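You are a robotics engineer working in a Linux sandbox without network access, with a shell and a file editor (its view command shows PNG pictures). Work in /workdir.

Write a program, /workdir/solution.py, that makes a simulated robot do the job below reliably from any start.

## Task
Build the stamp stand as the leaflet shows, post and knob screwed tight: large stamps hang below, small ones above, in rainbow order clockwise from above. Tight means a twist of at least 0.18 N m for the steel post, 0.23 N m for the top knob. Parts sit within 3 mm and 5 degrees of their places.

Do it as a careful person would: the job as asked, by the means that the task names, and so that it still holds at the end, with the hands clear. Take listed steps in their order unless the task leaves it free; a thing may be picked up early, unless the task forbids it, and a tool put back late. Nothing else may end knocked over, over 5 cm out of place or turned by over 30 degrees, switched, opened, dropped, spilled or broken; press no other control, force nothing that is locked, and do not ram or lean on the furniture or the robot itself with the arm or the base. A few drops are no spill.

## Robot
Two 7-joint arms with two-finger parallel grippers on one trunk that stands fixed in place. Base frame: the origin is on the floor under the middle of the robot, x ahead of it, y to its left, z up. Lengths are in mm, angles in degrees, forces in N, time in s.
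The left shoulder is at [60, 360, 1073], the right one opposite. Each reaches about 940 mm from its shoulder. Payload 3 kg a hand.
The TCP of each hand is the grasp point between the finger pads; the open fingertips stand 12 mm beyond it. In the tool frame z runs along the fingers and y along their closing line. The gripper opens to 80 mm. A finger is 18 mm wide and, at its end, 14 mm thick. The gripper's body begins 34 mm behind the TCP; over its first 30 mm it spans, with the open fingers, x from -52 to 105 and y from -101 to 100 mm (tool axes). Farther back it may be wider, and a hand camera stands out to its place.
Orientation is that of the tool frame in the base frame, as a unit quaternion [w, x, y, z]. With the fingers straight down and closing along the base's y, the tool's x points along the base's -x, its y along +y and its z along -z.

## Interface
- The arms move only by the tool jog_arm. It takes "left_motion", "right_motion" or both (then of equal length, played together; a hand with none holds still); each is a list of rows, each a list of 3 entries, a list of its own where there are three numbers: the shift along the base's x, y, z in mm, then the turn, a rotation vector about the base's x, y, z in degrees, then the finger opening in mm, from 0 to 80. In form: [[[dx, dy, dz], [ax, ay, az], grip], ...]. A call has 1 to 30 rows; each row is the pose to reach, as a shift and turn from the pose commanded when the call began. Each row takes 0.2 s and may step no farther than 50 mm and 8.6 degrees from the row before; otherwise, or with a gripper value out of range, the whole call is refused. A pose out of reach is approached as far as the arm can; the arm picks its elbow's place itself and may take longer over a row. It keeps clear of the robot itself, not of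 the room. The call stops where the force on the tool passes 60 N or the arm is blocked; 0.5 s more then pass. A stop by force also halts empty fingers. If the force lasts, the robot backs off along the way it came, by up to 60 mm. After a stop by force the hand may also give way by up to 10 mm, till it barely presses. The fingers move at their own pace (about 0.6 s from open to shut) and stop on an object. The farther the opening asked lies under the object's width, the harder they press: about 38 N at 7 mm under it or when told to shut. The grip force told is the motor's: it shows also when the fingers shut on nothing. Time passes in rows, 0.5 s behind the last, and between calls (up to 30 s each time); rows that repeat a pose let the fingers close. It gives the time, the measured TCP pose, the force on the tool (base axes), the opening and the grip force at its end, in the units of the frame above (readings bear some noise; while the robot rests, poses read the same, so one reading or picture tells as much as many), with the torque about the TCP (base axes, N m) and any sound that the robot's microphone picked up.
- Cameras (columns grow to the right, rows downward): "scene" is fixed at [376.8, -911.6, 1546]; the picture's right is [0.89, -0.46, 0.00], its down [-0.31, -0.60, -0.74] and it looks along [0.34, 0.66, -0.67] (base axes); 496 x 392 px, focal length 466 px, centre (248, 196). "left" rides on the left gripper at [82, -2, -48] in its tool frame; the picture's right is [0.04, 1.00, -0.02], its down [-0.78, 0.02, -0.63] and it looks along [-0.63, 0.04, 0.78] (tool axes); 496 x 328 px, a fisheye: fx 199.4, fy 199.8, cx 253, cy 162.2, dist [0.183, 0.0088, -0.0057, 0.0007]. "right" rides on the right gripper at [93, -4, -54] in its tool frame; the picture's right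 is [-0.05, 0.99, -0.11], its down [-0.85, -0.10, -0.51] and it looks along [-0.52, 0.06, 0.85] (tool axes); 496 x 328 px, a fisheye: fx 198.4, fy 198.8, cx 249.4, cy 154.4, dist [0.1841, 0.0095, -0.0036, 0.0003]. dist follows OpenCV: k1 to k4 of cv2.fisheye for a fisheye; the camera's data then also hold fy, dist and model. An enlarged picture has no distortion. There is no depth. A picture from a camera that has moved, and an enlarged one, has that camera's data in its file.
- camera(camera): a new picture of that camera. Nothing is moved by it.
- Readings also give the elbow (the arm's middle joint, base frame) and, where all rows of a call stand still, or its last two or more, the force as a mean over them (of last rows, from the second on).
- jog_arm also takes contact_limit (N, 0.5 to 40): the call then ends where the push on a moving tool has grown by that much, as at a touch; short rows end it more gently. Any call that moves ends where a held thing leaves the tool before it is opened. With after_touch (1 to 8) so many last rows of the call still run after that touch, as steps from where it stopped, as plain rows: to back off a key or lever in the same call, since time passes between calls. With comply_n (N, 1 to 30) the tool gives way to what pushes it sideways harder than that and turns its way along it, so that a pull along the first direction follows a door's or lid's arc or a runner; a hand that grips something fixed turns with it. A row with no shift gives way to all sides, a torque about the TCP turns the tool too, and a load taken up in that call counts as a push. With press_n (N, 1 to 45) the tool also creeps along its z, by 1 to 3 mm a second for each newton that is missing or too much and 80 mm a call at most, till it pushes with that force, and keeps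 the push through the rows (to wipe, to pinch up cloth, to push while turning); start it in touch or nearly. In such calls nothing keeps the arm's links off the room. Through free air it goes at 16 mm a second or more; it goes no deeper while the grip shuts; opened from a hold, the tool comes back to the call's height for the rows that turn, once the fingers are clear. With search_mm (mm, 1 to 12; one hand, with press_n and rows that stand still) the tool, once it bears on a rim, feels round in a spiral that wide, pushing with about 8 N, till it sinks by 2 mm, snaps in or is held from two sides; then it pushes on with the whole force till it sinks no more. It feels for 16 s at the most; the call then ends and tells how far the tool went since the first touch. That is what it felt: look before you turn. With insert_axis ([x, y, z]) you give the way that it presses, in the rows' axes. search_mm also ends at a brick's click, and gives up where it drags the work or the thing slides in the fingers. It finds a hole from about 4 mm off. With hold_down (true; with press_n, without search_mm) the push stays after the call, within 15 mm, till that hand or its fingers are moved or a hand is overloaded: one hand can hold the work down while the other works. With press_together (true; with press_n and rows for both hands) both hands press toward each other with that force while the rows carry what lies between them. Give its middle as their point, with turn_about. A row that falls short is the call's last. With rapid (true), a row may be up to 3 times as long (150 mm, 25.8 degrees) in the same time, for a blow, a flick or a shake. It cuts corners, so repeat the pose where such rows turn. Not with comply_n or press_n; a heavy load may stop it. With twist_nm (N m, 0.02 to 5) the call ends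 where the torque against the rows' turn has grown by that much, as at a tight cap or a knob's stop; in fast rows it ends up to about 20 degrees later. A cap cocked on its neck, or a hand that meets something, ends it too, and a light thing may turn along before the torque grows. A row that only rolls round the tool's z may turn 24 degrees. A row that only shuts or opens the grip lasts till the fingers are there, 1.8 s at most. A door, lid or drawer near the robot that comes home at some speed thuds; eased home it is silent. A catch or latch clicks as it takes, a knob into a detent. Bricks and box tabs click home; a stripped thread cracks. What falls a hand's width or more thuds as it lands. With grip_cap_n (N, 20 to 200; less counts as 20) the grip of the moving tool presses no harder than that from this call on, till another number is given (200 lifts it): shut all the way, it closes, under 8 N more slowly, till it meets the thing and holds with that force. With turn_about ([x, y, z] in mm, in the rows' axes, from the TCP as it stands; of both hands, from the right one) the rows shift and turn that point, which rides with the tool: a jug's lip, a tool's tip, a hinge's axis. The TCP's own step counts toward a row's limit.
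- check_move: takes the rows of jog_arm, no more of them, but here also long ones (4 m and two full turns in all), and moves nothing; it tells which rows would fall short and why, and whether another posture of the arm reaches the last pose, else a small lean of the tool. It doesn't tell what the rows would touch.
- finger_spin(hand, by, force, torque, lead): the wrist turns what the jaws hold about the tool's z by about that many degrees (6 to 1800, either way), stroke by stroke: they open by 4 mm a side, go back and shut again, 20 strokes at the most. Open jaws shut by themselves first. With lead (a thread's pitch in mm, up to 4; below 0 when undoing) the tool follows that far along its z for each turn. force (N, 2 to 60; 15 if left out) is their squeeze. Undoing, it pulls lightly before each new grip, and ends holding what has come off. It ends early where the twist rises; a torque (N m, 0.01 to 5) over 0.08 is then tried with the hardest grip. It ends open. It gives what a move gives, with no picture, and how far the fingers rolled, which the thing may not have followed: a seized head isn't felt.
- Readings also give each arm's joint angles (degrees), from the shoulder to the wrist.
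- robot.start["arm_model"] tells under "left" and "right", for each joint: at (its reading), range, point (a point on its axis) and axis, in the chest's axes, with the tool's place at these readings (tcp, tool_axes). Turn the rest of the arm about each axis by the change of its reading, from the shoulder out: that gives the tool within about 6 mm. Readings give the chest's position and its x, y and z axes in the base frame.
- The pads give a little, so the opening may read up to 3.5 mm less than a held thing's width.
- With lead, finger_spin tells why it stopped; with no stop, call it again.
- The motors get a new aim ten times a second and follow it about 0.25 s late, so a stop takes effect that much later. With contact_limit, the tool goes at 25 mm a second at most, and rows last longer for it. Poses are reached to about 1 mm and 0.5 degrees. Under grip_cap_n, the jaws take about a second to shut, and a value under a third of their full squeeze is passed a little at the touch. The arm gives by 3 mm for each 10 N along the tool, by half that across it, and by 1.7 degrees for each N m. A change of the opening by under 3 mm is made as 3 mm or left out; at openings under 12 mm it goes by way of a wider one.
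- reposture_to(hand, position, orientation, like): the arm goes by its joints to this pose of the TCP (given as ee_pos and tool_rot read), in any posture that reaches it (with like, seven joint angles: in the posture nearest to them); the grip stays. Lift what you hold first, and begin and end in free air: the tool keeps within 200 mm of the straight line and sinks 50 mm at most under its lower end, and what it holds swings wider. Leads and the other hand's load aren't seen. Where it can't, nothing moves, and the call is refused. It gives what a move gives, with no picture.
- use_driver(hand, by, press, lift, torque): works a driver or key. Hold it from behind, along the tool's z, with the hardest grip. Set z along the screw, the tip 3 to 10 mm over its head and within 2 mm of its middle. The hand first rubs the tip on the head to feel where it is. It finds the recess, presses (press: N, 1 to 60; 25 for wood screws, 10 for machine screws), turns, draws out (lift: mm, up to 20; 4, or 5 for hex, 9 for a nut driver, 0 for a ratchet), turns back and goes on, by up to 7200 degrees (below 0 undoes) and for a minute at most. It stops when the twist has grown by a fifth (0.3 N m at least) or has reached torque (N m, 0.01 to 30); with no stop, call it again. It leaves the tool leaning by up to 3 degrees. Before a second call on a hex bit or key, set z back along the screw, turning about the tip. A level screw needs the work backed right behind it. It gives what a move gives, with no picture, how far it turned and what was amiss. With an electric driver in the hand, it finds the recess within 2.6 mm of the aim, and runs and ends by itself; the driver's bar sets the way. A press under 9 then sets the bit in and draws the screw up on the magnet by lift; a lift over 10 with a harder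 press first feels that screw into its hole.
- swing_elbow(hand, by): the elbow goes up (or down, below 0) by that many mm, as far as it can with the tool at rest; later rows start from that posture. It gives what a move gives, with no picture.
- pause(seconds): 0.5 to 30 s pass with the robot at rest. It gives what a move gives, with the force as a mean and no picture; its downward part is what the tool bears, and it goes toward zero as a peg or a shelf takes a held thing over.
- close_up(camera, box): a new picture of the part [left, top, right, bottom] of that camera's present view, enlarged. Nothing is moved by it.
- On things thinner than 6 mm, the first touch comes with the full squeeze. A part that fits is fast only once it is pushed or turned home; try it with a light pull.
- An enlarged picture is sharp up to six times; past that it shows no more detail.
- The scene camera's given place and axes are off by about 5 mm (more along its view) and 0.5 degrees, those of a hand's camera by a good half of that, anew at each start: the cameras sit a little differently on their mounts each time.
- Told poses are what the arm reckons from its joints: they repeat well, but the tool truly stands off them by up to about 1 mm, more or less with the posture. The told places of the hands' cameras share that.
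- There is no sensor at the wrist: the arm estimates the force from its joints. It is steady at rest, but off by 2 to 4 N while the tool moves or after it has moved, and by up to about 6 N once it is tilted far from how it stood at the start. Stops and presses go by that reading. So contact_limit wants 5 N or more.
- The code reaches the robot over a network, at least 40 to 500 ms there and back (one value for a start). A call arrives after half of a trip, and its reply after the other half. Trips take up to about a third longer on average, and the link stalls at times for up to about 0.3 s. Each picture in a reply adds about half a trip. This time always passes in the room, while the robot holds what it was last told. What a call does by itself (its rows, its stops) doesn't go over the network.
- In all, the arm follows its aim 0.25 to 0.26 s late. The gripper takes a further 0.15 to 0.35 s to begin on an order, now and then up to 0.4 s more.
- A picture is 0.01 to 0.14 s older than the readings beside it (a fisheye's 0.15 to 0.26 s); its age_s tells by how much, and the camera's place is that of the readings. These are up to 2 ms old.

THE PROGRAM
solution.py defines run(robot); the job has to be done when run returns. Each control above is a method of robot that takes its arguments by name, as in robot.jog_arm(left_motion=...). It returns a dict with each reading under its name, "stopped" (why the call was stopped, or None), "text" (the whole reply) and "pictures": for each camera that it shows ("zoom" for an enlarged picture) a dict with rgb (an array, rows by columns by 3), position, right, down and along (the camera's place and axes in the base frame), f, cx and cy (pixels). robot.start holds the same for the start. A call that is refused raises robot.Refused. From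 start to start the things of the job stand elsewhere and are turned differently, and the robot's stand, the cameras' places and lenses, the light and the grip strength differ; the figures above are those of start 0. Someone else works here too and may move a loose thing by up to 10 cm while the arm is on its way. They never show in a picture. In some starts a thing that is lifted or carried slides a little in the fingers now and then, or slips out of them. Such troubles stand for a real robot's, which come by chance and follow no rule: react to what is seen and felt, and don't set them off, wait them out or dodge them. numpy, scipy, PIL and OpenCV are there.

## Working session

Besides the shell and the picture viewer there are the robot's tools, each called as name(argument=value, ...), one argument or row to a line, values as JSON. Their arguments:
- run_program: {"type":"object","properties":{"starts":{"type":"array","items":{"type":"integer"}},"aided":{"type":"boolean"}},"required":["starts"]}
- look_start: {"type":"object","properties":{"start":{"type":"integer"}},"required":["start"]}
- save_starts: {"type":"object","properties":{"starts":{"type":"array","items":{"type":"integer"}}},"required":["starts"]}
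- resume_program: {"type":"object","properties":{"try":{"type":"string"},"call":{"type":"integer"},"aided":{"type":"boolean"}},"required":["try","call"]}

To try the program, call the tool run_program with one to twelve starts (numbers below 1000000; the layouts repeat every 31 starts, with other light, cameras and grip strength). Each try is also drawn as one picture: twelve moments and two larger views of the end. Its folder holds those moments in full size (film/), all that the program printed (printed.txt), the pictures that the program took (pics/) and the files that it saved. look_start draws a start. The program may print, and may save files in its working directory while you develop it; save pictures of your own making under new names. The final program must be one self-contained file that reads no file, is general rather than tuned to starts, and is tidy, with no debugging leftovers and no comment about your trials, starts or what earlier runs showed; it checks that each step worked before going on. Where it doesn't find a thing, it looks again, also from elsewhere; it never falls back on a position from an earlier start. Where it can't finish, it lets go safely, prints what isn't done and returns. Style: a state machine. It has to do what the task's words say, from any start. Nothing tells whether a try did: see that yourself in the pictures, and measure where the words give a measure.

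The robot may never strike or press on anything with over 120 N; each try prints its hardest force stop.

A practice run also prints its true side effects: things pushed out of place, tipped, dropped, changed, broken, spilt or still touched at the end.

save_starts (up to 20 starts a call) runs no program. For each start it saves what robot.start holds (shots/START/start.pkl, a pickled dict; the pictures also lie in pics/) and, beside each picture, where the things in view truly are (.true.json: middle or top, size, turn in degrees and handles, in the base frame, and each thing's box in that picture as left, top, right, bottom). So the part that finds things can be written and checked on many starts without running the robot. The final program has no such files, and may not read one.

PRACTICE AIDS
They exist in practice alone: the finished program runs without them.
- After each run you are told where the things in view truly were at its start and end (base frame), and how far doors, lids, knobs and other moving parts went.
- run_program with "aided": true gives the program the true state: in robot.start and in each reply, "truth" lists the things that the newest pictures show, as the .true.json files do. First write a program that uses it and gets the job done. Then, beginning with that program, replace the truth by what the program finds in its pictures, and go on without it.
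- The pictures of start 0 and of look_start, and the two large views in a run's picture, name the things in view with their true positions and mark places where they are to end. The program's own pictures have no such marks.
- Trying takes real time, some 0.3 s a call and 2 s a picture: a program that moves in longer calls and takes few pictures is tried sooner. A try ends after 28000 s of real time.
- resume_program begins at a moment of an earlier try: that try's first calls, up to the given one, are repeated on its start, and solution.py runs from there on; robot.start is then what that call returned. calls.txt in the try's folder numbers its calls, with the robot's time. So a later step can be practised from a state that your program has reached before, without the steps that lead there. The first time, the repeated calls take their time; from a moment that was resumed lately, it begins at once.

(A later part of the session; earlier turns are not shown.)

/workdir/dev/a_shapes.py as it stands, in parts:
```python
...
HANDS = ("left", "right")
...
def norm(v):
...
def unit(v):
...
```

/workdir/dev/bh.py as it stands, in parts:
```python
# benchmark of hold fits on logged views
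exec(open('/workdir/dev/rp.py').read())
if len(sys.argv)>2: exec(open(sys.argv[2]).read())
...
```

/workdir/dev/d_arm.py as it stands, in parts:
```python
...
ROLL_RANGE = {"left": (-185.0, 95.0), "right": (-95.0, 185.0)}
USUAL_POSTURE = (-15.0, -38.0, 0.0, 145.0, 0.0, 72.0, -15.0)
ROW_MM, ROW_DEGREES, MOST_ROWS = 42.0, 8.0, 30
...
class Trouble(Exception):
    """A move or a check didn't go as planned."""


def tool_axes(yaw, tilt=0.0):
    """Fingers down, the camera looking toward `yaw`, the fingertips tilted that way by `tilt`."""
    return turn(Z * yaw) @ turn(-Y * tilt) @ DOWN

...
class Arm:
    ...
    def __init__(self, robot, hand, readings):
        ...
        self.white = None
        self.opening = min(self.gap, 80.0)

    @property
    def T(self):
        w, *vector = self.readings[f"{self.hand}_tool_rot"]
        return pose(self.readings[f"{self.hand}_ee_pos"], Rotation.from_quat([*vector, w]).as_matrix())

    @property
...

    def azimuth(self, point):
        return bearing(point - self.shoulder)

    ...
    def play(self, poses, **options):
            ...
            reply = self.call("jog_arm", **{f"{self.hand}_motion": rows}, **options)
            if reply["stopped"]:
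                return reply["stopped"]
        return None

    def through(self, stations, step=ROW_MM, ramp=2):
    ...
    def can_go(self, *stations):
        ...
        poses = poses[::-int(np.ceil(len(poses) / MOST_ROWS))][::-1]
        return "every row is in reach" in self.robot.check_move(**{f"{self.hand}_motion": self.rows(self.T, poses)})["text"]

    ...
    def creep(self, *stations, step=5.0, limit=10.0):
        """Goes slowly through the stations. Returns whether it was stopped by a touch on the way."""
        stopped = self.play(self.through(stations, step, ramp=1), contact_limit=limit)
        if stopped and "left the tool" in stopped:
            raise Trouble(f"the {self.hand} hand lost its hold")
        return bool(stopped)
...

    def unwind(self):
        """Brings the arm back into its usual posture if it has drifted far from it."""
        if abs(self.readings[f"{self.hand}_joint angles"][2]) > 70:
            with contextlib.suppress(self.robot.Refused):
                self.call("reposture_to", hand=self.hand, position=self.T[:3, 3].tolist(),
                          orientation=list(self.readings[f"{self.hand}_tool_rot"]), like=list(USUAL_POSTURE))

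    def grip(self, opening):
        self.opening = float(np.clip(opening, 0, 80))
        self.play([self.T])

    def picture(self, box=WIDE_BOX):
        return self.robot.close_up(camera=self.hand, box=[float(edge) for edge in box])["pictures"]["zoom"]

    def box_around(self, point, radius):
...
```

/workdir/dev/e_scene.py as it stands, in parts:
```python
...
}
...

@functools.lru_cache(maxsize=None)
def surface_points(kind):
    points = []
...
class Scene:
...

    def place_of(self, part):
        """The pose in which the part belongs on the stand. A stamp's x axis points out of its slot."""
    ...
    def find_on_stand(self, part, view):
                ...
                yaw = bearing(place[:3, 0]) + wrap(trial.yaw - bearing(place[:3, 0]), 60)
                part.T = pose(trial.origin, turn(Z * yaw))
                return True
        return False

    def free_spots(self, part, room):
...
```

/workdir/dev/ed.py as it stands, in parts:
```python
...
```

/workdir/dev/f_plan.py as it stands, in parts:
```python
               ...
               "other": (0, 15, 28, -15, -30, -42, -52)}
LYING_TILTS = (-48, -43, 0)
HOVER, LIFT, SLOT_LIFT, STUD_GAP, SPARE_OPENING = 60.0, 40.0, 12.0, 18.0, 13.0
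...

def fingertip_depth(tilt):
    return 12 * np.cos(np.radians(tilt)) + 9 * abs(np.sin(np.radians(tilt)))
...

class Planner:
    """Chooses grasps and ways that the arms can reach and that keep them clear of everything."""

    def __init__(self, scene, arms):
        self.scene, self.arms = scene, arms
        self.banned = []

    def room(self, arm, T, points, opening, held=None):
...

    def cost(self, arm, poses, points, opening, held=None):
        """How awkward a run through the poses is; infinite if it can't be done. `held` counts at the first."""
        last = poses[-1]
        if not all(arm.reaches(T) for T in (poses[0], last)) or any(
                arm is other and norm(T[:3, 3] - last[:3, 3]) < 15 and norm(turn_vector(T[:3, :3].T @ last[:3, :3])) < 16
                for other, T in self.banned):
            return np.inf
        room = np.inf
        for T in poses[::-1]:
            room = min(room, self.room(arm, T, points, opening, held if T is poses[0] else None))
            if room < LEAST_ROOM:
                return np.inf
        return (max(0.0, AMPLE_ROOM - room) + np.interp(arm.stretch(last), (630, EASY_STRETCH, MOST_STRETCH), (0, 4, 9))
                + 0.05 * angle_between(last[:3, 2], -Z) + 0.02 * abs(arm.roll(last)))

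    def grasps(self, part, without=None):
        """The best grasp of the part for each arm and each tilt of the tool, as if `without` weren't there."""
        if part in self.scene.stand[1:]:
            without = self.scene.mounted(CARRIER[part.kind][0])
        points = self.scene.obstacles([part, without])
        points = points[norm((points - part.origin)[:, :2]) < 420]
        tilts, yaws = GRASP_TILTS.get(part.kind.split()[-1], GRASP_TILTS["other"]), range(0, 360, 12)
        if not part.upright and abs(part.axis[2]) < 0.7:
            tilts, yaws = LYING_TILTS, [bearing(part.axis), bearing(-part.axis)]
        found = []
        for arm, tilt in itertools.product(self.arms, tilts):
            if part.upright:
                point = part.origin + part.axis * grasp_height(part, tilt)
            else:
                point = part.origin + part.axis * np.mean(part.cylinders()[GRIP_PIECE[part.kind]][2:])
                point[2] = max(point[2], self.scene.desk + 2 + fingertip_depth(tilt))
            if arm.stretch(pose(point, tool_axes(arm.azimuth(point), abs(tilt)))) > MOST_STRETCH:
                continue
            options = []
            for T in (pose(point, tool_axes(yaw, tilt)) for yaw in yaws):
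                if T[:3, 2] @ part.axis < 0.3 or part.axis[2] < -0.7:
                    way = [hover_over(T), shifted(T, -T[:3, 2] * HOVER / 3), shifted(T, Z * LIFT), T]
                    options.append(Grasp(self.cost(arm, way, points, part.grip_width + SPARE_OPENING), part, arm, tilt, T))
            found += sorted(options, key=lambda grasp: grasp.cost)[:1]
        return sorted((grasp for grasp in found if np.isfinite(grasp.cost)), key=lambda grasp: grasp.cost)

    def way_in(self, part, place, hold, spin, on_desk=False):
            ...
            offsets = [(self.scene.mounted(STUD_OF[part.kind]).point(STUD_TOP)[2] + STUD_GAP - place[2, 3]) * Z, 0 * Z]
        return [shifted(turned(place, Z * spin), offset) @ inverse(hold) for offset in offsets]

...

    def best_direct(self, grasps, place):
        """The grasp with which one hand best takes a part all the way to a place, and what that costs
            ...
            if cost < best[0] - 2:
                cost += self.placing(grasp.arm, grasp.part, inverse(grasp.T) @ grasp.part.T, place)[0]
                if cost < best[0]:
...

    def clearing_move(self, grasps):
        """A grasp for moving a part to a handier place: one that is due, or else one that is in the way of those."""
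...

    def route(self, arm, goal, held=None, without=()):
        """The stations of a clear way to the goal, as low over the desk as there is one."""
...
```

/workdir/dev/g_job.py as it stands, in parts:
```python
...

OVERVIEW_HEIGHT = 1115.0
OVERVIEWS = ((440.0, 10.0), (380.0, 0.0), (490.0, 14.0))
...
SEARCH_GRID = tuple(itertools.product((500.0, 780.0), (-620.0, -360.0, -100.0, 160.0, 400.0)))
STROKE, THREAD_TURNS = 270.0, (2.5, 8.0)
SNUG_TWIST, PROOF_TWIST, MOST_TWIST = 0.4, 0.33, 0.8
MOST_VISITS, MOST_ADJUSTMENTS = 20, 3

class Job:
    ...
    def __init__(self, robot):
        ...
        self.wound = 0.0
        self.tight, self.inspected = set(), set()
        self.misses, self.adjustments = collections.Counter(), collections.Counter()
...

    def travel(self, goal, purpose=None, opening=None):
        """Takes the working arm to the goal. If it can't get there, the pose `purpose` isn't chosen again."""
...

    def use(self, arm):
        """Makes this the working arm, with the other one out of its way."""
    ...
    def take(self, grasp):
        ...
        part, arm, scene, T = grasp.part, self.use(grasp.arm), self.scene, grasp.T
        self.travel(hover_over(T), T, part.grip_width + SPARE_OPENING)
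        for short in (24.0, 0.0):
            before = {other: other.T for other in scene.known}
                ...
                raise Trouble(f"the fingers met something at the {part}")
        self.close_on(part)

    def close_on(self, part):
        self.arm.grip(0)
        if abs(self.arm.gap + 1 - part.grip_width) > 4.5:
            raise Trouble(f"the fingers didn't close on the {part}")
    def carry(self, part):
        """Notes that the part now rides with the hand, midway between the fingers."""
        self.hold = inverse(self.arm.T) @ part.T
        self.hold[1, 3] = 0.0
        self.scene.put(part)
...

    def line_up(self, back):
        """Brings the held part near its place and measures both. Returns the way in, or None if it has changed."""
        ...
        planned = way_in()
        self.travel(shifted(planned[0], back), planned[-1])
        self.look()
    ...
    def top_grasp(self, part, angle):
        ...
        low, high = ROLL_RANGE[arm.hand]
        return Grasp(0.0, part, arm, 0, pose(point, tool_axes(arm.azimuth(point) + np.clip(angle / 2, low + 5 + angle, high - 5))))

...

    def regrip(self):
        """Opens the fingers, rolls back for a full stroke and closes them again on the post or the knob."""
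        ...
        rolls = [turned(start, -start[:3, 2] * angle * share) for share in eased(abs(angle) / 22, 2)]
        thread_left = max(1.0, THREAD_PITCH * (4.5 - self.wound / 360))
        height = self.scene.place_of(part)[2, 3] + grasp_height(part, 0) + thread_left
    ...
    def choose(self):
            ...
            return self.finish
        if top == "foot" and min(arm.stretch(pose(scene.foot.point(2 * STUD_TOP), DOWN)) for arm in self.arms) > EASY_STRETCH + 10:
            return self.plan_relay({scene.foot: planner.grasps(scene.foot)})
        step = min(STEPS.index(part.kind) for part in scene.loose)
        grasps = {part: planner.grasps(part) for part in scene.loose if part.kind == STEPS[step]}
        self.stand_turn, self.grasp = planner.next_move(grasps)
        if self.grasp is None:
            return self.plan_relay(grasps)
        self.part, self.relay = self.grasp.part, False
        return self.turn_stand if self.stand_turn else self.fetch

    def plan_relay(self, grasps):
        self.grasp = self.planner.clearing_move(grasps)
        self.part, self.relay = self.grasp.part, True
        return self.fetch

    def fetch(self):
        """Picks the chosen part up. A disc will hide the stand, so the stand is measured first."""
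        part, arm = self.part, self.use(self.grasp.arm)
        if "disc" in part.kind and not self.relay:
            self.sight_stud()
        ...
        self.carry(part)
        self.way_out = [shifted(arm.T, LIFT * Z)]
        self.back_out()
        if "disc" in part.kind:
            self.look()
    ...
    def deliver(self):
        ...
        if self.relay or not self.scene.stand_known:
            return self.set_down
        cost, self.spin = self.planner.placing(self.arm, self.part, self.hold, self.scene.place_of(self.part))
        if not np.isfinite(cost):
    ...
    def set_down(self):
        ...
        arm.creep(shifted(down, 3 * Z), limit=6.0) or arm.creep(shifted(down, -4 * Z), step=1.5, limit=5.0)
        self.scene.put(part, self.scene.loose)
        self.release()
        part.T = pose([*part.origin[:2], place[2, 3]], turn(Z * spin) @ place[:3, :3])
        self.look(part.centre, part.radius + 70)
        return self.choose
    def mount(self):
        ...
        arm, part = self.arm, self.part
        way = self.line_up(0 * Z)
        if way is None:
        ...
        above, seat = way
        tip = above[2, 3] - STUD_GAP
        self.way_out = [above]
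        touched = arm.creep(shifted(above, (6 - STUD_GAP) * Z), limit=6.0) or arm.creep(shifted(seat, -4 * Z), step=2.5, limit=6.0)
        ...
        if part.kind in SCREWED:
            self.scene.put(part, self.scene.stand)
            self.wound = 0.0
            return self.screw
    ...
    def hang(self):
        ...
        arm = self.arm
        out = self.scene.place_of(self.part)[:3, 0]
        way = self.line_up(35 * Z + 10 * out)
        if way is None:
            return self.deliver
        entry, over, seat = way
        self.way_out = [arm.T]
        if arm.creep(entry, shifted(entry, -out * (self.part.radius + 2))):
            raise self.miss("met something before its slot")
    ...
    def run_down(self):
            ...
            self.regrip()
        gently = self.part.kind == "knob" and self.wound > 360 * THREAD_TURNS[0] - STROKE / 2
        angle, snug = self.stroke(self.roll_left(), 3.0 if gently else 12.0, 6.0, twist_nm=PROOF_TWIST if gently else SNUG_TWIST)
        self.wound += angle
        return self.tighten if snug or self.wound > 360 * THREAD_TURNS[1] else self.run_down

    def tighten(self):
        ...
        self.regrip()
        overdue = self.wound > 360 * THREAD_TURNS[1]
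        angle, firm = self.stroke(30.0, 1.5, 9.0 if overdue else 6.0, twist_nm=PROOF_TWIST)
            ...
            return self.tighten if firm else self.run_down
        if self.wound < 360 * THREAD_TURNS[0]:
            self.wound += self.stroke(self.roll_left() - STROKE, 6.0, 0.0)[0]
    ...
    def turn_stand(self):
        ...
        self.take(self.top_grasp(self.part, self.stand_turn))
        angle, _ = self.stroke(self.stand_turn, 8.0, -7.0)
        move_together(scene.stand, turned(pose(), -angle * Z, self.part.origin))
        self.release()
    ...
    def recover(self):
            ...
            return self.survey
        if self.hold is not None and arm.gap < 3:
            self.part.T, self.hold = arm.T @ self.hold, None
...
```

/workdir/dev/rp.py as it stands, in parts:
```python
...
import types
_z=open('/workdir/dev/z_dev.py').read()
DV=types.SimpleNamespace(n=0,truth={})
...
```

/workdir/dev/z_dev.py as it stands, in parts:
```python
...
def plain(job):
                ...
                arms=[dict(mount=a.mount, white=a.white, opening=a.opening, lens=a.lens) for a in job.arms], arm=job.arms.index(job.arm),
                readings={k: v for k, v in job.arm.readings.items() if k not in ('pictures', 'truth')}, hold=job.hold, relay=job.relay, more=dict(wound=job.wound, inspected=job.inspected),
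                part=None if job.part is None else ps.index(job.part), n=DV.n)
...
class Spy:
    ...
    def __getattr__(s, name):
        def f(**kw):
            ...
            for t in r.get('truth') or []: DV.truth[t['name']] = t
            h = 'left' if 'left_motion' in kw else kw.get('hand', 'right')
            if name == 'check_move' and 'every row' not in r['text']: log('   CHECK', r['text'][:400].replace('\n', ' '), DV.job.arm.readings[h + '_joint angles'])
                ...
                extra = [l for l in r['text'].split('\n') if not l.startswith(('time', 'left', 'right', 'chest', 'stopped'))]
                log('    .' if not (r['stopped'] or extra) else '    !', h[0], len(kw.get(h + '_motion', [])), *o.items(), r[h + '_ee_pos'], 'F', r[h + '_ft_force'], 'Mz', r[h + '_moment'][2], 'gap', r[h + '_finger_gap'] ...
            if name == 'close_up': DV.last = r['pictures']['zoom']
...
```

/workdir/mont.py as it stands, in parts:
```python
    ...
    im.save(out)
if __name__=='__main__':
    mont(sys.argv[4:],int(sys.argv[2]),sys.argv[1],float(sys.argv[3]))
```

```bash
cd /workdir/runs && for d in 011_* 012_* 013_*; do grep -E "LOST|FOUND" $d/log.txt | awk -v d=$d '{print d, $0}' ; done | sed -e 's/  */ /g;s/ stamp//;s/tilt.*//' | awk '/LOST/{l=$0; next} {if(l!="")print l " => " substr($0, index($0,"FOUND")); l=""}' | sed -e 's/\[-*0\. -*0\. 1\.\]//g' | cut -c1-170 | head -50
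```

```text
012_start0 339 618 LOST small orange 0.99 [ 695.3 -251.3 792.7] [ 0. -0. 1.] err [-0.7 -1.3 38.8]  => FOUND small orange 0.99 [ 695.4 -250.5 753. ]  err [-0.6 -0.5 0.1] 
012_start0 350 635 LOST small orange 0.99 [ 695.8 -250.5 793.5]  err [-0.2 -0.5 37.6]  => FOUND small orange 0.97 [ 695.5 -250.4 753. ]  err [-0.5 -0.4 0.1] 
012_start0 409 722 LOST small orange 0.97 [ 696.6 -252.6 788.9]  err [ 0.5 0.4 36. ]  => FOUND small orange 0.95 [ 696.1 -253.7 753. ]  err [ 0.1 -0.7 0.1] 
012_start0 564 954 LOST small orange 0.97 [ 695.8 -251.8 792.3]  err [-0.2 0.2 39.4]  => FOUND small orange 0.96 [ 695.4 -251.8 753. ]  err [-0.6 0.2 0.1] 
012_start0 610 1022 LOST small orange 0.97 [ 696.1 -251.9 771.7]  err [-0.9 -2. 18.8]  => FOUND small orange 1.00 [ 696. -250.2 753. ]  err [ 0. -0.2 0.1] 
012_start3 98 147 LOST large disc 0.08 [497. 129.1 753.2]  err [42. 28.1 0.6]  => FOUND large disc 0.67 [454.7 100.4 753.2]  err [-0.3 -0.6 0.6] 
012_start5 484 765 LOST small orange 0.98 [ 671.5 -116.1 899.3]  err [-0.4 0. -0.1]  => FOUND small orange 0.54 [ 695. -121.5 758.9]  err [ 23. -5.5 -140.5] 
013_start0 273 504 LOST small blue 0.08 [ 596.5 -445.4 752.5]  err [-1.5 1.6 -0.3]  => FOUND small blue 0.91 [ 604. -465.6 752.5]  err [ 6. -18.6 -0.3] 
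013_start0 565 1129 LOST small blue 0.16 [ 605.1 -461.1 752.5]  err [ 7.1 -14.1 -0.3]  => FOUND small blue 1.00 [ 595.9 -446.2 752.5]  err [-2.1 0.8 -0.3] 
013_start1 80 106 LOST large disc 0.98 [ 610.5 -168. 850.1]  err [ 93.4 -223. 109.4]  => FOUND large disc 0.97 [515.3 53.4 740.3]  err [-1.7 -1.6 -0.4] 
013_start4 292 417 LOST large orange 0.89 [ 646.6 -452.7 861.6]  err [-74.2 -57.6 133.5]  => FOUND large orange 0.83 [ 697.5 -423.2 769.1] [ 0.7 0.7 -0.1] err [ 1.5 -0. -
013_start4 323 449 LOST small purple 0.87 [ 564.4 -420.4 788.6] [ 0. -0. 1.] err [-1.3 0.3 38.5]  => FOUND small purple 0.98 [ 564.2 -421. 748.3]  err [-0.8 1. 0.2] 
013_start4 372 501 LOST small purple 0.86 [ 575.9 -419.6 785.3]  err [-1.2 0.5 37.2]  => FOUND small purple 0.98 [ 576.7 -418.9 748.3]  err [-0.3 1.1 0.2] 
013_start4 405 534 LOST small purple 0.91 [ 552. -480.6 788.9]  err [-1. 8.4 38.8]  => FOUND small purple 0.96 [ 553.1 -482.1 748.3]  err [-0.9 0.9 0.2] 
013_start4 598 745 LOST small blue 0.93 [ 576. -408.1 787.9]  err [-1. -0.1 39.8]  => FOUND small blue 1.00 [ 576.1 -407.8 748.3]  err [-0.9 0.2 0.2] 
013_start7 492 634 LOST large purple 0.91 [ 635.7 -321.5 870.1]  err [-16.1 59.7 129.2]  => FOUND large purple 0.73 [ 643.2 -349.3 777.3] [ 0.3 -0.9 -0.1] err [ 1.7 -0.5 
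013_start7 515 658 LOST large purple 0.03 [ 642.9 -348.4 777.3] [ 0.3 -0.9 -0.1] err [116.1 34.2 0.2]  => FOUND large purple 0.99 [ 518.2 -386.7 777.3] [ 0.6 -0.8 -0.1] e
```

```bash
cd /workdir/dev && cp -r /workdir/dev /tmp/dev_013 && cat > /tmp/e.py <<'E'
exec(open('ed.py').read())
# ---- arm
f='d_arm.py'
sub(f,'''    """A move or a check didn't go as planned."""
''','''    """A move or a check didn't go as planned."""


class NoWay(Trouble):
    """A move wasn't made, since there is no clear way within reach."""
''')
sub(f,'''        self.opening = min(self.gap, 80.0)
''','''        self.opening, self.lost_hold = min(self.gap, 80.0), False
''')
sub(f,'''            if reply["stopped"]:
                return reply["stopped"]
''','''            if reply["stopped"]:
                self.lost_hold |= "left the tool" in reply["stopped"]
                return reply["stopped"]
''')
sub(f,'''        if stopped and "left the tool" in stopped:
''','''        if self.lost_hold:
''')
between(f,'''    def unwind(self):''','''    def picture(''','''    def unwind(self):
        """Brings the arm back into its usual posture, with the fingers down. It needs free air all round."""
        position = self.T[:3, 3]
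        orientation = np.roll(Rotation.from_matrix(tool_axes(0.0)).as_quat(), 1)
        with contextlib.suppress(self.robot.Refused):
            self.call("reposture_to", hand=self.hand, position=position.tolist(), orientation=orientation.tolist(),
                      like=[float(self.azimuth(position)), *USUAL_POSTURE, float(self.azimuth(position))])

    def grip(self, opening):
        self.opening = float(np.clip(opening, 0, 80))
        self.play([self.T])
        self.lost_hold = False

''')
sub(f,'USUAL_POSTURE = (-15.0, -38.0, 0.0, 145.0, 0.0, 72.0, -15.0)','USUAL_POSTURE = (-38.0, 0.0, 145.0, 0.0, 72.0)')
sub(f,'''    def azimuth(self, point):''','''    @property
    def twisted(self):
        return abs(self.readings[f"{self.hand}_joint angles"][2]) > 70

    def azimuth(self, point):''')
# ---- scene
f='e_scene.py'
sub(f,'''@functools.lru_cache(maxsize=None)
def surface_points''','''def step_of(part):
    return STEPS.index(part.kind)


@functools.lru_cache(maxsize=None)
def surface_points''')
sub(f,'''    def place_of(self, part):''','''    def obstacles_near(self, part, origin, on_stand):
        """What is in the way of the part at this place. On the stand, its own seat isn't."""
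        points = self.obstacles([part])
        far = norm((points - origin)[:, :2])
        if on_stand:
            far[far < np.where(self.mounted(CARRIER[part.kind][0]).distance(points) < 1, 45, 20)] = np.inf
        return points[far < 420]

    def cleared(self, until=None):
        """The scene without its loose parts, and with the stand built up to the turn of the part `until`."""
        future = copy.copy(self)
        future.stand, future.loose = list(self.stand), []
        for part in sorted(self.loose, key=step_of) if until else ():
            if step_of(part) < step_of(until) + bool(until.colour):
                future.stand += [part.at(turned(future.place_of(part), Z * angle, self.foot.origin)) for angle in (0, 30)]
        return future

    def place_of(self, part):''')
sub(f,'''                part.T = pose(trial.origin, turn(Z * yaw))
''','''                part.T = pose(trial.origin, turn(Z * yaw))
                if not part.colour:
                    move_together(set(self.stand) - {part}, pose((part.origin - place[:3, 3]) * [1, 1, 0]))
''')
# ---- planner
f='f_plan.py'
between(f,'LYING_TILTS = ','def fingertip_depth','''LYING_TILTS, MAKESHIFT_TILTS, MAKESHIFT_SKEWS = (-48, -43), (-58, -48, -35, -20, 0, 15), (0, 14, -14, 28, -28)
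HOVER, LIFT, SLOT_LIFT, LINE_UP_LIFT, STUD_GAP, SPARE_OPENING = 60.0, 40.0, 12.0, 55.0, 18.0, 13.0
EASY_COST = 16.0
LEAST_ROOM, SURE_ROOM, AMPLE_ROOM, TRAVEL_ROOM = 2.5, 6.0, 12.0, 16.0

Grasp = collections.namedtuple("Grasp", "cost part arm tilt T width")


''')
sub(f,'''class Planner:''','''def lift_of(part, T):
    """The shift that lifts a part which is gripped with the tool at T."""
    return LIFT * Z if part.upright else -HOVER * T[:3, 2]


def way_to_grip(part, T):
    return [hover_over(T), shifted(T, -T[:3, 2] * HOVER / 3), shifted(T, lift_of(part, T) * 0.8), T]


def lifts_out(part, shift, points):
    points = points[(part.distance(points) > 3) & (norm(points - part.centre) < 200)]
    return not any((part.distance(points - share * shift) < 1).any() for share in (0.25, 0.5, 0.75, 1.0))


def cheapest(grasps):
    return sorted((grasp for grasp in grasps if np.isfinite(grasp.cost)), key=lambda grasp: grasp.cost)


class Planner:''')
sub(f,'''    def __init__(self, scene, arms):
        self.scene, self.arms = scene, arms
        self.banned = []
''','''    def __init__(self, scene, arms, least_room=LEAST_ROOM):
        self.scene, self.arms, self.least_room = scene, arms, least_room
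        self.banned, self.blocked = [], None
''')
between(f,'''    def cost(self, arm, poses''','''    def best_direct(''','''    def cost(self, arm, poses, points, opening, held=None):
        """How awkward a run through the poses is; infinite if it can't be done."""
        last = poses[-1]
        if not all(arm.reaches(T) for T in poses) or any(
                arm is other and norm(T[:3, 3] - last[:3, 3]) < 15 and norm(turn_vector(T[:3, :3].T @ last[:3, :3])) < 16
                for other, T in self.banned):
            return np.inf
        room = np.inf
        for T in poses[::-1]:
            room = min(room, self.room(arm, T, points, opening, held))
            if room < self.least_room:
                return np.inf
        return (max(0.0, AMPLE_ROOM - room) + np.interp(arm.stretch(last), (630, EASY_STRETCH, MOST_STRETCH), (0, 4, 9))
                + 0.05 * angle_between(last[:3, 2], -Z) + 0.02 * abs(arm.roll(last)))

    def grasp(self, part, arm, tilt, T, width, points, extra=0.0):
        return Grasp(extra + self.cost(arm, way_to_grip(part, T), points, width + SPARE_OPENING), part, arm, tilt, T, width)

    def grasps(self, part):
        """The grasps with which the part can be stood upright: the best for each arm and each tilt of the tool."""
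        points = self.scene.obstacles_near(part, part.origin, part in self.scene.stand[1:])
        if not part.upright:
            return self.lying_grasps(part, points, GRIP_PIECE[part.kind], LYING_TILTS, (0,))
        found = []
        tilts = GRASP_TILTS.get(part.kind.split()[-1], GRASP_TILTS["other"]) if lifts_out(part, LIFT * Z, points) else ()
        for arm, tilt in itertools.product(self.arms, tilts):
            point = part.origin + part.axis * grasp_height(part, tilt)
            if arm.stretch(pose(point, tool_axes(arm.azimuth(point), abs(tilt)))) < MOST_STRETCH:
                found += cheapest(self.grasp(part, arm, tilt, pose(point, tool_axes(yaw, tilt)), part.grip_width, points)
                                  for yaw in range(0, 360, 12))[:1]
        return cheapest(found)

    def lying_grasps(self, part, points, piece, tilts, skews):
        """Grasps of one piece of a fallen part, with the tool's yaw off the part's axis by the skews."""
        _, radius, low, high = part.cylinders()[piece]
        own = surface_points(part.kind) * part.scale
        around = np.concatenate([points, apply(part.T, own[(own[:, 2] < low - 1) | (own[:, 2] > high + 1)])])
        found = []
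        for arm, tilt, skew, gap in itertools.product(self.arms, tilts, skews, (2.0, 7.5)):
            point = part.origin + part.axis * (low + high) / 2
            point[2] = max(point[2], self.scene.desk + gap + fingertip_depth(tilt))
            T = pose(point, tool_axes(bearing(part.axis) + skew, tilt))
            found.append(self.grasp(part, arm, tilt, T, 2 * radius, around, gap + 0.25 * abs(wrap(skew, 180))))
        return [grasp for grasp in cheapest(found) if lifts_out(part, lift_of(part, grasp.T), points)]

    def any_grasps(self, part):
        """The grasps of the part, or else those with which it can at least be laid somewhere else."""
        grasps = self.grasps(part)
        if grasps or part.upright:
            return grasps
        points = self.scene.obstacles_near(part, part.origin, False)
        skews = [end + skew for end in (0, 180) for skew in MAKESHIFT_SKEWS]
        return cheapest(grasp for piece in (0, GRIP_PIECE[part.kind])
                        for grasp in self.lying_grasps(part, points, piece, MAKESHIFT_TILTS, skews))

    def is_handy(self, part):
        """Whether the part can be gripped as it lies, or where it stands when its turn has come."""
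        if part.kind == "foot" or not part.upright:
            return part.upright or bool(self.grasps(part))
        return bool(Planner(self.scene.cleared(part), self.arms, SURE_ROOM).grasps(part))

    def way_in(self, part, place, hold, spin, on_desk=False):
        """The tool's poses that bring a held part to a place, turned by `spin` about the upright."""
        if on_desk:
            offsets = [LIFT * Z, 0 * Z]
        elif part.colour:
            out = place[:3, 0] * (SEAT_DEPTH * part.scale + part.radius + 11)
            offsets = [out + LINE_UP_LIFT * Z, out + SLOT_LIFT * Z, SLOT_LIFT * Z, 0 * Z]
        else:
            offsets = [(self.scene.mounted(STUD_OF[part.kind]).point(STUD_TOP)[2] + STUD_GAP - place[2, 3]) * Z, 0 * Z]
        return [shifted(turned(place, Z * spin), offset) @ inverse(hold) for offset in offsets]

    def placings(self, arm, part, hold, place, on_desk=False):
        """The cost and the spin of each way to bring a held part to a place and draw back, the best first."""
        points, options = self.scene.obstacles_near(part, place[:3, 3], not on_desk), []
        for spin in range(0, 360, 60 if part.kind == "small disc" and not on_desk else 12):
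            way = self.way_in(part, place, hold, spin, on_desk)
            cost = self.cost(arm, way, points, part.grip_width + SPARE_OPENING, part.at(hold))
            if np.isfinite(cost) and np.isinf(self.cost(arm, [hover_over(way[-1])], points, part.grip_width + SPARE_OPENING)):
                cost = np.inf
            if part.colour and not on_desk:
                cost += 0.02 * abs(wrap(bearing(way[-1][:3, 0]) - bearing(place[:3, 0])))
            options.append((cost, spin))
        return sorted(options)

''')
sub(f,'''self.placing(grasp.arm, grasp.part, inverse(grasp.T) @ grasp.part.T, place)[0]''','''self.placings(grasp.arm, grasp.part, inverse(grasp.T) @ grasp.part.T, place)[0][0]''')
between(f,'''    def clearing_move(''','''    def route(''','''    def clearing_move(self, due):
        """A grasp for moving a part to a handier place: one that is due, or else one that is in the way of those."""
        self.blocked = None
        for grasp in cheapest(grasp for part in due for grasp in self.any_grasps(part)):
            return grasp
        options, unhindered = [], Planner(self.scene.cleared(), self.arms)
        for wanted in (grasp for part in due for grasp in unhindered.any_grasps(part)[:12]):
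            options.append(([other for other in self.scene.loose if other is not wanted.part and self.hinders(other, wanted)], wanted))
        for others, wanted in sorted(options, key=lambda option: len(option[0])):
            for grasp in cheapest(grasp for other in others for grasp in self.any_grasps(other)):
                self.blocked = wanted
                return grasp
        raise Trouble(f"the {due[0]} can't be gripped")

    def hinders(self, part, grasp):
        points = apply(part.T, surface_points(part.kind) * part.scale)
        return any(self.room(grasp.arm, T, points, grasp.width + SPARE_OPENING) < SURE_ROOM for T in way_to_grip(grasp.part, grasp.T))

    def resting_places(self, arm, part, hold):
        """Free places and spins to set a held part down at, the nearest first and upright if it can be."""
        foot = self.scene.foot
        builder = min(self.arms, key=lambda other: norm(foot.origin - other.shoulder))
        slant = angle_between(hold[:3, 2], -Z)
        for lean in (0, 12) if slant < 65 else (93, 105):
            spots, gaps = self.scene.free_spots(part, part.height / 2 + 22 if lean > 90 else part.radius + 12)
            far = norm((spots - builder.shoulder)[:, :2]) - (740 if part is foot else 690)
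            way = norm((spots - part.centre)[:, :2])
            rating = way + 300 * (way < 35) + 6 * np.maximum(far, 0) + 4 * np.maximum(part.radius + 55 + lean / 2 - gaps, 0)
            resting = part.at(pose(rotation=turn(unit(swing(hold[:3, 2], -Z)) @ hold[:3, :3] * -lean)))
            tried = []
            for spot in spots[np.argsort(rating)]:
                if len(tried) < 60 and norm(spot - arm.shoulder) < 950 and all(norm(spot - other) > 30 for other in tried):
                    tried.append(spot)
                    place = shifted(resting.T, spot - [*resting.centre[:2], resting.lowest])
                    options = self.placings(arm, part, hold, place, on_desk=True)
                    yield from ((place, spin) for cost, spin in options[:None if lean > 90 else 1] if cost < EASY_COST + 4)

    def resting_place(self, arm, part, hold):
        """The first resting place where the part will be handy and in nobody's way, or else the first of all."""
        first = None
        for place, spin in self.resting_places(arm, part, hold):
            there = part.at(self.way_in(part, place, hold, spin, on_desk=True)[-1] @ hold)
            if not (self.blocked and self.hinders(there, self.blocked)) and self.is_handy(there):
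                return place, spin
            first = first or (place, spin)
        if first is None:
            raise Trouble(f"there is no place to set the {part} down")
        return first

''')
sub(f,'''[shifted(turned(place, Z * spin), offset) @''','''[shifted(turned(place, Z * spin, part.at(place).centre), offset) @''')
# ---- job
f='g_job.py'
sub(f,'STROKE, THREAD_TURNS = 270.0, (2.5, 8.0)\n','STROKE, USUAL_TURNS, LEAST_SINK = 270.0, {"post": 4.3, "knob": 6.0}, {"post": 3.0, "knob": 1.6}\n')
sub(f,'OVERVIEW_HEIGHT = 1115.0','OVERVIEW_HEIGHT, FREE_HEIGHT = 1115.0, 1170.0')
sub(f,'MOST_VISITS, MOST_ADJUSTMENTS = 20, 3','MOST_VISITS, MOST_ADJUSTMENTS, MOST_HOIST = 20, 3, 12.0')
sub(f,'''        self.tight, self.inspected = set(), set()''','''        self.tight, self.inspected, self.moved_early = set(), set(), set()''')
between(f,'''    def travel(self''','''    def use(self''','''    def go(self, goal, *beyond):
        """Takes the working arm to the goal if there is a clear way and it can go on from there. Tells whether it did."""
        held = None if self.hold is None else self.part.at(self.hold)
        stations = self.planner.route(self.arm, goal, held, [self.part] if held else [])
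        if stations is None or not self.arm.can_go(*stations, *beyond):
            return False
        self.arm.move(*stations)
        return True

    def travel(self, goal, purpose=None):
        """Takes the working arm to the goal, if need be by way of its usual posture high over the desk.

        If it can't get there, the pose `purpose` isn't chosen again.
        """
        arm, beyond = self.arm, [] if purpose is None else [purpose]
        if self.go(goal, *beyond):
            return
        if any(self.go(pose([x, np.clip(arm.T[1, 3], -500, 500), FREE_HEIGHT], arm.T[:3, :3])) for x in (450.0, 560.0)):
            arm.unwind()
            if self.go(goal, *beyond):
                return
        self.planner.banned += [(arm, T) for T in beyond]
        raise NoWay(f"the {arm.hand} arm has no way to the {self.part}")

    def park(self, arm):
        self.arm = arm
        goal = pose([400.0, 500.0 * arm.side, OVERVIEW_HEIGHT], tool_axes(0.0))
        if not arm.is_at(goal, 30.0):
            self.travel(goal)
            if arm.twisted:
                arm.unwind()

''')
sub(f,'''        self.travel(hover_over(T), T, part.grip_width + SPARE_OPENING)
''','''        arm.opening = grasp.width + SPARE_OPENING
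        self.travel(hover_over(T), T)
''')
sub(f,'''        self.close_on(part)

    def close_on(self, part):
        self.arm.grip(0)
        if abs(self.arm.gap + 1 - part.grip_width) > 4.5:''','''        self.close_on(part, grasp.width)

    def close_on(self, part, width):
        self.arm.grip(0)
        if abs(self.arm.gap + 1 - width) > 4.5:''')
sub(f,'''        self.close_on(part)
''','''        self.close_on(part, part.grip_width)
''')
sub(f,'''midway between the fingers."""
        self.hold = inverse(self.arm.T) @ part.T
''','''squarely between the fingers."""
        hold = inverse(self.arm.T) @ part.T
        self.hold = turned(hold, swing(hold[:3, 2], hold[:3, 2] * [1, 0, 1]), 0 * Z)
''')
sub(f,'def line_up(self, back):','def line_up(self):')
sub(f,'self.travel(shifted(planned[0], back), planned[-1])','self.travel(planned[0], planned[-1])')
sub(f,'self.line_up(0 * Z)','self.line_up()')
sub(f,'''        return Grasp(0.0, part, arm, 0, pose(point, tool_axes(arm.azimuth(point) + np.clip(angle / 2, low + 5 + angle, high - 5))))''',
'''        yaw = arm.azimuth(point) + np.clip(angle / 2, low + 5 + angle, high - 5)
        return Grasp(0.0, part, arm, 0, pose(point, tool_axes(yaw)), part.grip_width)''')
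sub(f,'THREAD_PITCH * (4.5 - self.wound / 360))','THREAD_PITCH * self.turns_left())')
sub(f,'''    def regrip(self):''','''    def turns_left(self):
        """About how many more turns the thread takes."""
        return USUAL_TURNS[self.part.kind] - self.wound / 360

    def regrip(self):''')
between(f,'''        if top == "foot" and min(''','''    def fetch(self):''','''        if top == "foot" and min(arm.stretch(pose(scene.foot.point(2 * STUD_TOP), DOWN)) for arm in self.arms) > EASY_STRETCH + 10:
            return self.plan_relay([scene.foot])
        step = min(map(step_of, scene.loose))
        for part in (part for part in scene.loose if step_of(part) > step and part not in self.moved_early):
            if part.upright and norm(part.origin - scene.foot.origin) < 260 and not planner.is_handy(part) and planner.grasps(part):
                return self.plan_relay([part])
        grasps = {part: planner.grasps(part) for part in scene.loose if step_of(part) == step}
        self.stand_turn, self.grasp = planner.next_move(grasps)
        if self.grasp is None:
            return self.plan_relay(list(grasps))
        self.part, self.relay = self.grasp.part, False
        return self.turn_stand if self.stand_turn else self.fetch

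    def plan_relay(self, parts):
        self.grasp = self.planner.clearing_move(parts)
        self.part, self.relay = self.grasp.part, True
        return self.fetch

''')
sub(f,'''        self.way_out = [shifted(arm.T, LIFT * Z)]
        self.back_out()
        if "disc" in part.kind:''','''        self.way_out = [shifted(arm.T, lift_of(part, arm.T))]
        self.back_out()
        if "disc" in part.kind or not part.upright:''')
sub(f,'self.planner.placing(self.arm, self.part, self.hold, self.scene.place_of(self.part))','self.planner.placings(self.arm, self.part, self.hold, self.scene.place_of(self.part))[0]')
sub(f,'''        self.scene.put(part, self.scene.loose)
        self.release()
''','''        self.scene.put(part, self.scene.loose)
        self.moved_early.add(part)
        self.release()
''')
between(f,'''        tip = above[2, 3] - STUD_GAP
''','''            self.scene.put(part, self.scene.stand)
            self.wound''','''        sunk = above[2, 3] - STUD_GAP - LEAST_SINK.get(part.kind, 3.0)
        self.way_out = [above]
        arm.creep(shifted(above, (6 - STUD_GAP) * Z), limit=6.0) or arm.creep(shifted(seat, -4 * Z), step=2.5, limit=6.0)
        if arm.T[2, 3] > sunk - 1:
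            arm.play([arm.T] * 4, press_n=8.0, search_mm=5.0, insert_axis=[0.0, 0.0, -1.0])
            arm.creep(shifted(arm.T, Z * (seat[2, 3] - 4 - arm.T[2, 3])), step=2.5, limit=6.0)
        lowest, highest = (seat[2, 3], sunk) if part.kind in SCREWED else (seat[2, 3] - 3, seat[2, 3] + 3)
        if not lowest < arm.T[2, 3] < highest:
            raise self.miss("didn't go onto its stud")
        move_together(self.scene.stand, pose((arm.T - seat)[:3, 3] * [1, 1, 0]))
        if part.kind in SCREWED:
''')
sub(f,'''        out = self.scene.place_of(self.part)[:3, 0]
        way = self.line_up(35 * Z + 10 * out)
''','''        way = self.line_up()
''')
sub(f,'''        entry, over, seat = way
''','''        _, entry, over, seat = way
        out = self.scene.place_of(self.part)[:3, 0]
''')
sub(f,'-out * (self.part.radius + 2))','-out * (self.part.radius + 4))')
sub(f,'self.wound > 360 * THREAD_TURNS[0] - STROKE / 2','self.turns_left() < 2.5')
sub(f,'snug or self.wound > 360 * THREAD_TURNS[1] else','snug or self.turns_left() < -4 else')
sub(f,'overdue = self.wound > 360 * THREAD_TURNS[1]','overdue = self.turns_left() < -4')
sub(f,'if self.wound < 360 * THREAD_TURNS[0]:','if self.turns_left() > 2:')
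sub(f,'''        angle, _ = self.stroke(self.stand_turn, 8.0, -7.0)
''','''        arm, level, hoist = self.arm, self.arm.T[2, 3], 0.0
        while hoist < MOST_HOIST and arm.T[2, 3] < level + 1:
            arm.play([shifted(arm.T, 3 * Z)])
            hoist += 3
        angle, _ = self.stroke(self.stand_turn, 8.0, 0.0)
        arm.play(arm.through([shifted(arm.T, -hoist * Z)], step=2.0))
''')
E
python3 /tmp/e.py && ./mk && grep -n "THREAD_TURNS\|\.placing(" *.py
```

```text
(no output)
```

```bash
cd /workdir/dev && cat > /tmp/e.py <<'E'
exec(open('ed.py').read())
sub('g_job.py','if self.hold is not None and arm.gap < 3:','if self.hold is not None and (arm.lost_hold or arm.gap < 3):')
sub('f_plan.py','''        slant = angle_between(hold[:3, 2], -Z)
        for lean in (0, 12) if slant < 65 else (93, 105):''','''        for lean in (lean for lean in (0, 12, 93, 105) if angle_between(hold[:3, 2], -Z) < lean + 65):''')
sub('z_dev.py',"inspected=job.inspected)","inspected=job.inspected, spin=job.spin)")
E
python3 /tmp/e.py; cat > fk.py <<'E'
"""offline planner test: fk.py first last [pdrop] [v]"""
exec(open('/workdir/dev/rp.py').read())
import time,traceback
BASE=[r for r in runs('01[123]_start*') if glob.glob(f'/workdir/runs/{r}/st_*')]
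BASE=list({r.split('_')[1]:r for r in BASE}.values())
class Fake:
    class Refused(Exception): pass
    def set(s,h,T):
        q=np.roll(Rotation.from_matrix(T[:3,:3]).as_quat(),1); return {h+'_ee_pos':T[:3,3].copy(),h+'_tool_rot':q,'stopped':None}
    def check_move(s,**k): return {'text':'every row is in reach'}
    def reposture_to(s,hand,position,orientation,like):
        s.ev.append('repost'); return {hand+'_ee_pos':position,hand+'_tool_rot':orientation,'stopped':None,hand+'_joint angles':[0]*7}
    def jog_arm(s,**k):
        job=s.job; h='left' if 'left_motion' in k else 'right'; arm=job.arms[HANDS.index(h)]; rows=k[h+'_motion']
        prev=[np.zeros(3)]*2
        for r in rows:
            assert norm(np.subtract(r[0],prev[0]))<=50,'row mm'
            d=turn_vector(turn(r[1])@turn(prev[1]).T); assert norm(d)<=8.6 or norm(d)<=24 and abs(unit(d)@arm.T[:3,2])>0.99,('row deg',d); prev=r
        row=rows[-1]; stop=None
        if job.hold is not None and s.state in('hang','set_down','mount') and s.drop and 'contact_limit' not in k and row[2]==0:
            row=rows[s.rng.integers(min(len(rows),10))]; stop='the held thing left the tool'; s.drop=False; s.ev.append('DROP '+short(job.part))
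        T=pose(arm.T[:3,3]+row[0],turn(row[1])@arm.T[:3,:3])
        if job.hold is not None and 'contact_limit' in k:
            p=job.part.at(T@job.hold)
            gap=p.lowest-job.scene.desk if s.state=='set_down' else p.origin[2]-job.scene.place_of(job.part)[2,3]-6*(p.kind in SCREWED)
            if gap<0: T=shifted(T,-gap*Z); stop='force'
        return {**s.set(h,T),h+'_finger_gap':row[2] or s.width,'stopped':stop}
def short(p): return str(p).replace('large ','L').replace('small ','S').replace(' stamp','')
def free(sc,p,gap):
    pts=sc.obstacles([q for q in sc.known if str(q)==str(p)]); loc=apply(inverse(sc.leaflet),p.centre)
    return p.distance(pts).min()>gap and not(loc[0]>-p.radius-gap and abs(loc[1])<195) and cv2.pointPolygonTest(sc.area,tuple(p.centre[:2]),True)>-25 and all(q.distance(p.centre)>5 for q in sc.known if str(q)!=str(p))
def look(job,*a,**k):
    sc,rng=job.scene,job.robot.rng; sc.stand_known=True
    for p in list(sc.missing):
        for i in range(999):
            Ts=resting_poses(p,True); q=p.at(shifted(Ts[rng.integers(len(Ts))],[*(p.origin[:2]+rng.normal(0,55,2)),sc.desk]))
            if free(sc,q,1): break
        p.T=q.T; sc.put(p,sc.loose)
Job.look=look
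def fos(sc,p,v): p.T=sc.place_of(p); return True
Scene.find_on_stand=fos; Scene.follow_lower_tier=lambda *a:None
class Outline:
    def __init__(s,*a): s.share=0
def close_on(job,part,width): job.robot.width=width; job.arm.grip(0); job.robot.drop=job.robot.rng.random()<PD*(part.kind not in PLATES)
Job.close_on=close_on
_st=Job.stroke
Job.stroke=lambda job,a,*r,**k:(1.0,True) if k and job.turns_left()<0 else _st(job,a,*r,**k)
def state(n):
    old=getattr(Job,n)
    def new(job):
        r=job.robot; r.state=n
        if V: print(n,job.part,job.arm.hand,job.arm.T[:3,3])
        if n in('set_down','turn_stand'): r.ev.append('turn' if n[0]=='t' else 'relay '+short(job.part))
        try: return old(job)
        except Trouble as e:
            r.ev.append('!'+str(e).replace('the ',''))
            if V: print('   ',e)
            if V==2: raise SystemExit(job)
            raise
    setattr(Job,n,new)
for n in 'choose fetch deliver set_down mount hang check turn_stand remeasure inspect finish screw'.split(): state(n)
def make(seed):
    rng=np.random.default_rng(seed); run=BASE[seed%len(BASE)]; r=Fake(); r.rng=rng; r.ev=[]; r.drop=False; r.width=0
    for f in sorted(glob.glob(f'/workdir/runs/{run}/st_*')):
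        d=pickle.load(open(f,'rb'))
        if d['scene']['area'] is not None: break
    job=r.job=restore(r,d); job.survey=job.choose; sc=job.scene; r.run=run
    st=[p for p in sc.loose if p.colour]
    for p,T in zip(st,[st[i].T for i in rng.permutation(12)]): p.T=T
    for p in sc.loose:
        if p.kind=='post': continue
        for i in range(30):
            q=p.at(turned(shifted(p.T,heading(rng.uniform(0,360))*rng.uniform(0,70)),Z*rng.uniform(0,360)))
            if free(sc,q,14): p.T=q.T; break
    return job
PD=0; V=0
if __name__=='__main__':
    PD=float(sys.argv[3]); V=len(sys.argv)>4
    for seed in range(int(sys.argv[1]),int(sys.argv[2])):
        job=make(seed); t=time.time()
        try:
            with contextlib.redirect_stdout(sys.stdout if V else None): job.run()
        except Exception: traceback.print_exc()
        print(seed,job.robot.run[9:],'FAIL' if job.undone() else 'ok','%.0fs'%(time.time()-t),', '.join(k+(f' x{n}' if n>1 else '') for k,n in collections.Counter(job.robot.ev).items()),flush=True)
E
export OMP_NUM_THREADS=1 OPENBLAS_NUM_THREADS=1; (python3 fk.py 0 11 0 > /tmp/a.txt 2>&1 & python3 fk.py 11 22 0 > /tmp/b.txt 2>&1; wait); cut -c1-250 /tmp/a.txt /tmp/b.txt | head -60
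```

```text
0 12 ok 53s turn
1 3 ok 53s turn
2 0 FAIL 51s turn, !small green stamp can't be gripped x20
3 1 ok 37s relay knob
4 10 FAIL 61s relay knob, turn, !large red stamp can't be gripped x20
5 4 ok 37s repost
6 5 ok 35s relay Sorange x2, repost, relay knob, turn, !right arm has no way to small orange stamp x4
7 7 ok 58s relay knob, turn
8 8 ok 35s relay knob, turn, repost
9 14 ok 42s turn x2
10 2 ok 52s turn, repost
11 12 ok 58s turn
12 3 ok 49s turn
13 0 ok 45s turn
14 1 ok 42s relay knob
15 10 ok 43s turn x2, relay Sgreen, relay Sblue
16 4 FAIL 80s turn, !knob can't be gripped x20
17 5 ok 30s relay Sred, repost
18 7 FAIL 67s relay knob, !large red stamp can't be gripped x20
19 8 ok 39s turn x2
20 14 ok 48s turn x2
21 2 ok 53s relay Sblue, turn
```

```bash
cd /workdir/dev && export OMP_NUM_THREADS=1 OPENBLAS_NUM_THREADS=1; cat >> fk.py <<'E'
E
python3 - <<'E'
exec(open('/workdir/dev/ed.py').read())
sub('/workdir/dev/fk.py','''            if V: print('   ',e)
''','''            if V: print('   ',e)
            if r.ev.count(r.ev[-1])==1: pickle.dump(plain(job),open(f"/tmp/fk_{r.seed}_{len({x for x in r.ev if x[0]=='!'})}.pkl",'wb'))
''')
sub('/workdir/dev/fk.py','r.rng=rng;','r.rng=rng; r.seed=seed;')
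sub('/workdir/dev/fk.py','PD=0; V=0','''def ld(name):
    r=Fake(); r.rng=np.random.default_rng(0); r.ev=[]; r.drop=False; r.width=0; r.seed='x'; r.job=restore(r,pickle.load(open(f'/tmp/fk_{name}.pkl','rb'))); r.job.survey=r.job.choose; return r.job
def top(job,k=0.62):
    sc=job.scene; im=np.full((int(760*k),int(1000*k),3),255,np.uint8); P=lambda p:(int((350-p[1])*k),int((1060-p[0])*k))
    C=dict(red=(255,0,0),orange=(255,140,0),yellow=(210,210,0),green=(0,170,0),blue=(0,0,255),purple=(160,0,200))
    for p in sc.fixed: cv2.circle(im,P(p),1,(190,190,190),-1)
    cv2.polylines(im,[np.array([P(p[0]) for p in sc.area])],True,(200,220,255))
    for q in sc.known+job.held():
        for p in apply(q.T,surface_points(q.kind)*q.scale): cv2.circle(im,P(p),1,C.get(q.colour,(0,0,0)),-1)
    for a in job.arms: cv2.circle(im,P(a.shoulder),int(790*k),(255,200,200)); cv2.drawMarker(im,P(a.T[:3,3]),(255,0,255))
    return im
PD=0; V=0''')
E
(python3 -m cProfile -o /tmp/prof fk.py 2 3 0; python3 fk.py 4 5 0) & (python3 fk.py 16 17 0; python3 fk.py 18 19 0;  python3 fk.py 6 7 0); wait; python3 -c "
import pstats; pstats.Stats('/tmp/prof').sort_stats('cumtime').print_stats(28)" | grep -E "f_plan|d_arm|a_shapes|e_scene|g_job|linalg" | cut -c1-130
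cat > /tmp/v.py <<'E'
__name__='x'; exec(open('/workdir/dev/fk.py').read())
show([top(ld(n)) for n in ('2_1','4_1','16_1','18_1')],2)
E
python3 /tmp/v.py
```

```text
2 0 FAIL 53s turn, !small green stamp can't be gripped x20
16 4 FAIL 83s turn, !knob can't be gripped x20
4 10 FAIL 62s relay knob, turn, !large red stamp can't be gripped x20
18 7 FAIL 65s relay knob, !large red stamp can't be gripped x20
6 5 ok 34s relay Sorange x2, repost, relay knob, turn, !right arm has no way to small orange stamp x4
        1    0.001    0.001   52.537   52.537 g_job:32(run)
       37    0.001    0.000   50.771    1.372 g_job:289(choose)
    79520    0.356    0.000   44.297    0.001 f_plan:86(cost)
      165    0.033    0.000   40.096    0.243 f_plan:104(grasps)
2347/2247    0.002    0.000   39.700    0.018 f_plan:54(cheapest)
24883/24783    0.086    0.000   39.681    0.002 f_plan:55(<genexpr>)
    67022    0.088    0.000   39.551    0.001 f_plan:114(<genexpr>)
   112350   17.518    0.000   39.217    0.000 f_plan:65(room)
    64860    0.106    0.000   37.642    0.001 f_plan:101(grasp)
       59    0.002    0.000   28.004    0.475 f_plan:141(is_handy)
   663441    0.504    0.000   16.422    0.000 a_shapes:31(norm)
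      447    0.081    0.000   11.048    0.025 f_plan:158(placings)
       36    0.000    0.000   10.595    0.294 f_plan:183(next_move)
      225    0.002    0.000   10.595    0.047 f_plan:185(options)
      255    0.004    0.000   10.580    0.041 f_plan:171(best_direct)
   211368    0.202    0.000    3.673    0.000 d_arm:82(reaches)
    14035    0.430    0.000    3.057    0.000 a_shapes:226(distance)
   220711    1.242    0.000    2.474    0.000 d_arm:76(stretch)
    13392    0.272    0.000    2.333    0.000 f_plan:147(way_in)
   235924    0.786    0.000    1.485    0.000 d_arm:70(roll)
   165879    0.419    0.000    1.328    0.000 a_shapes:35(unit)
```

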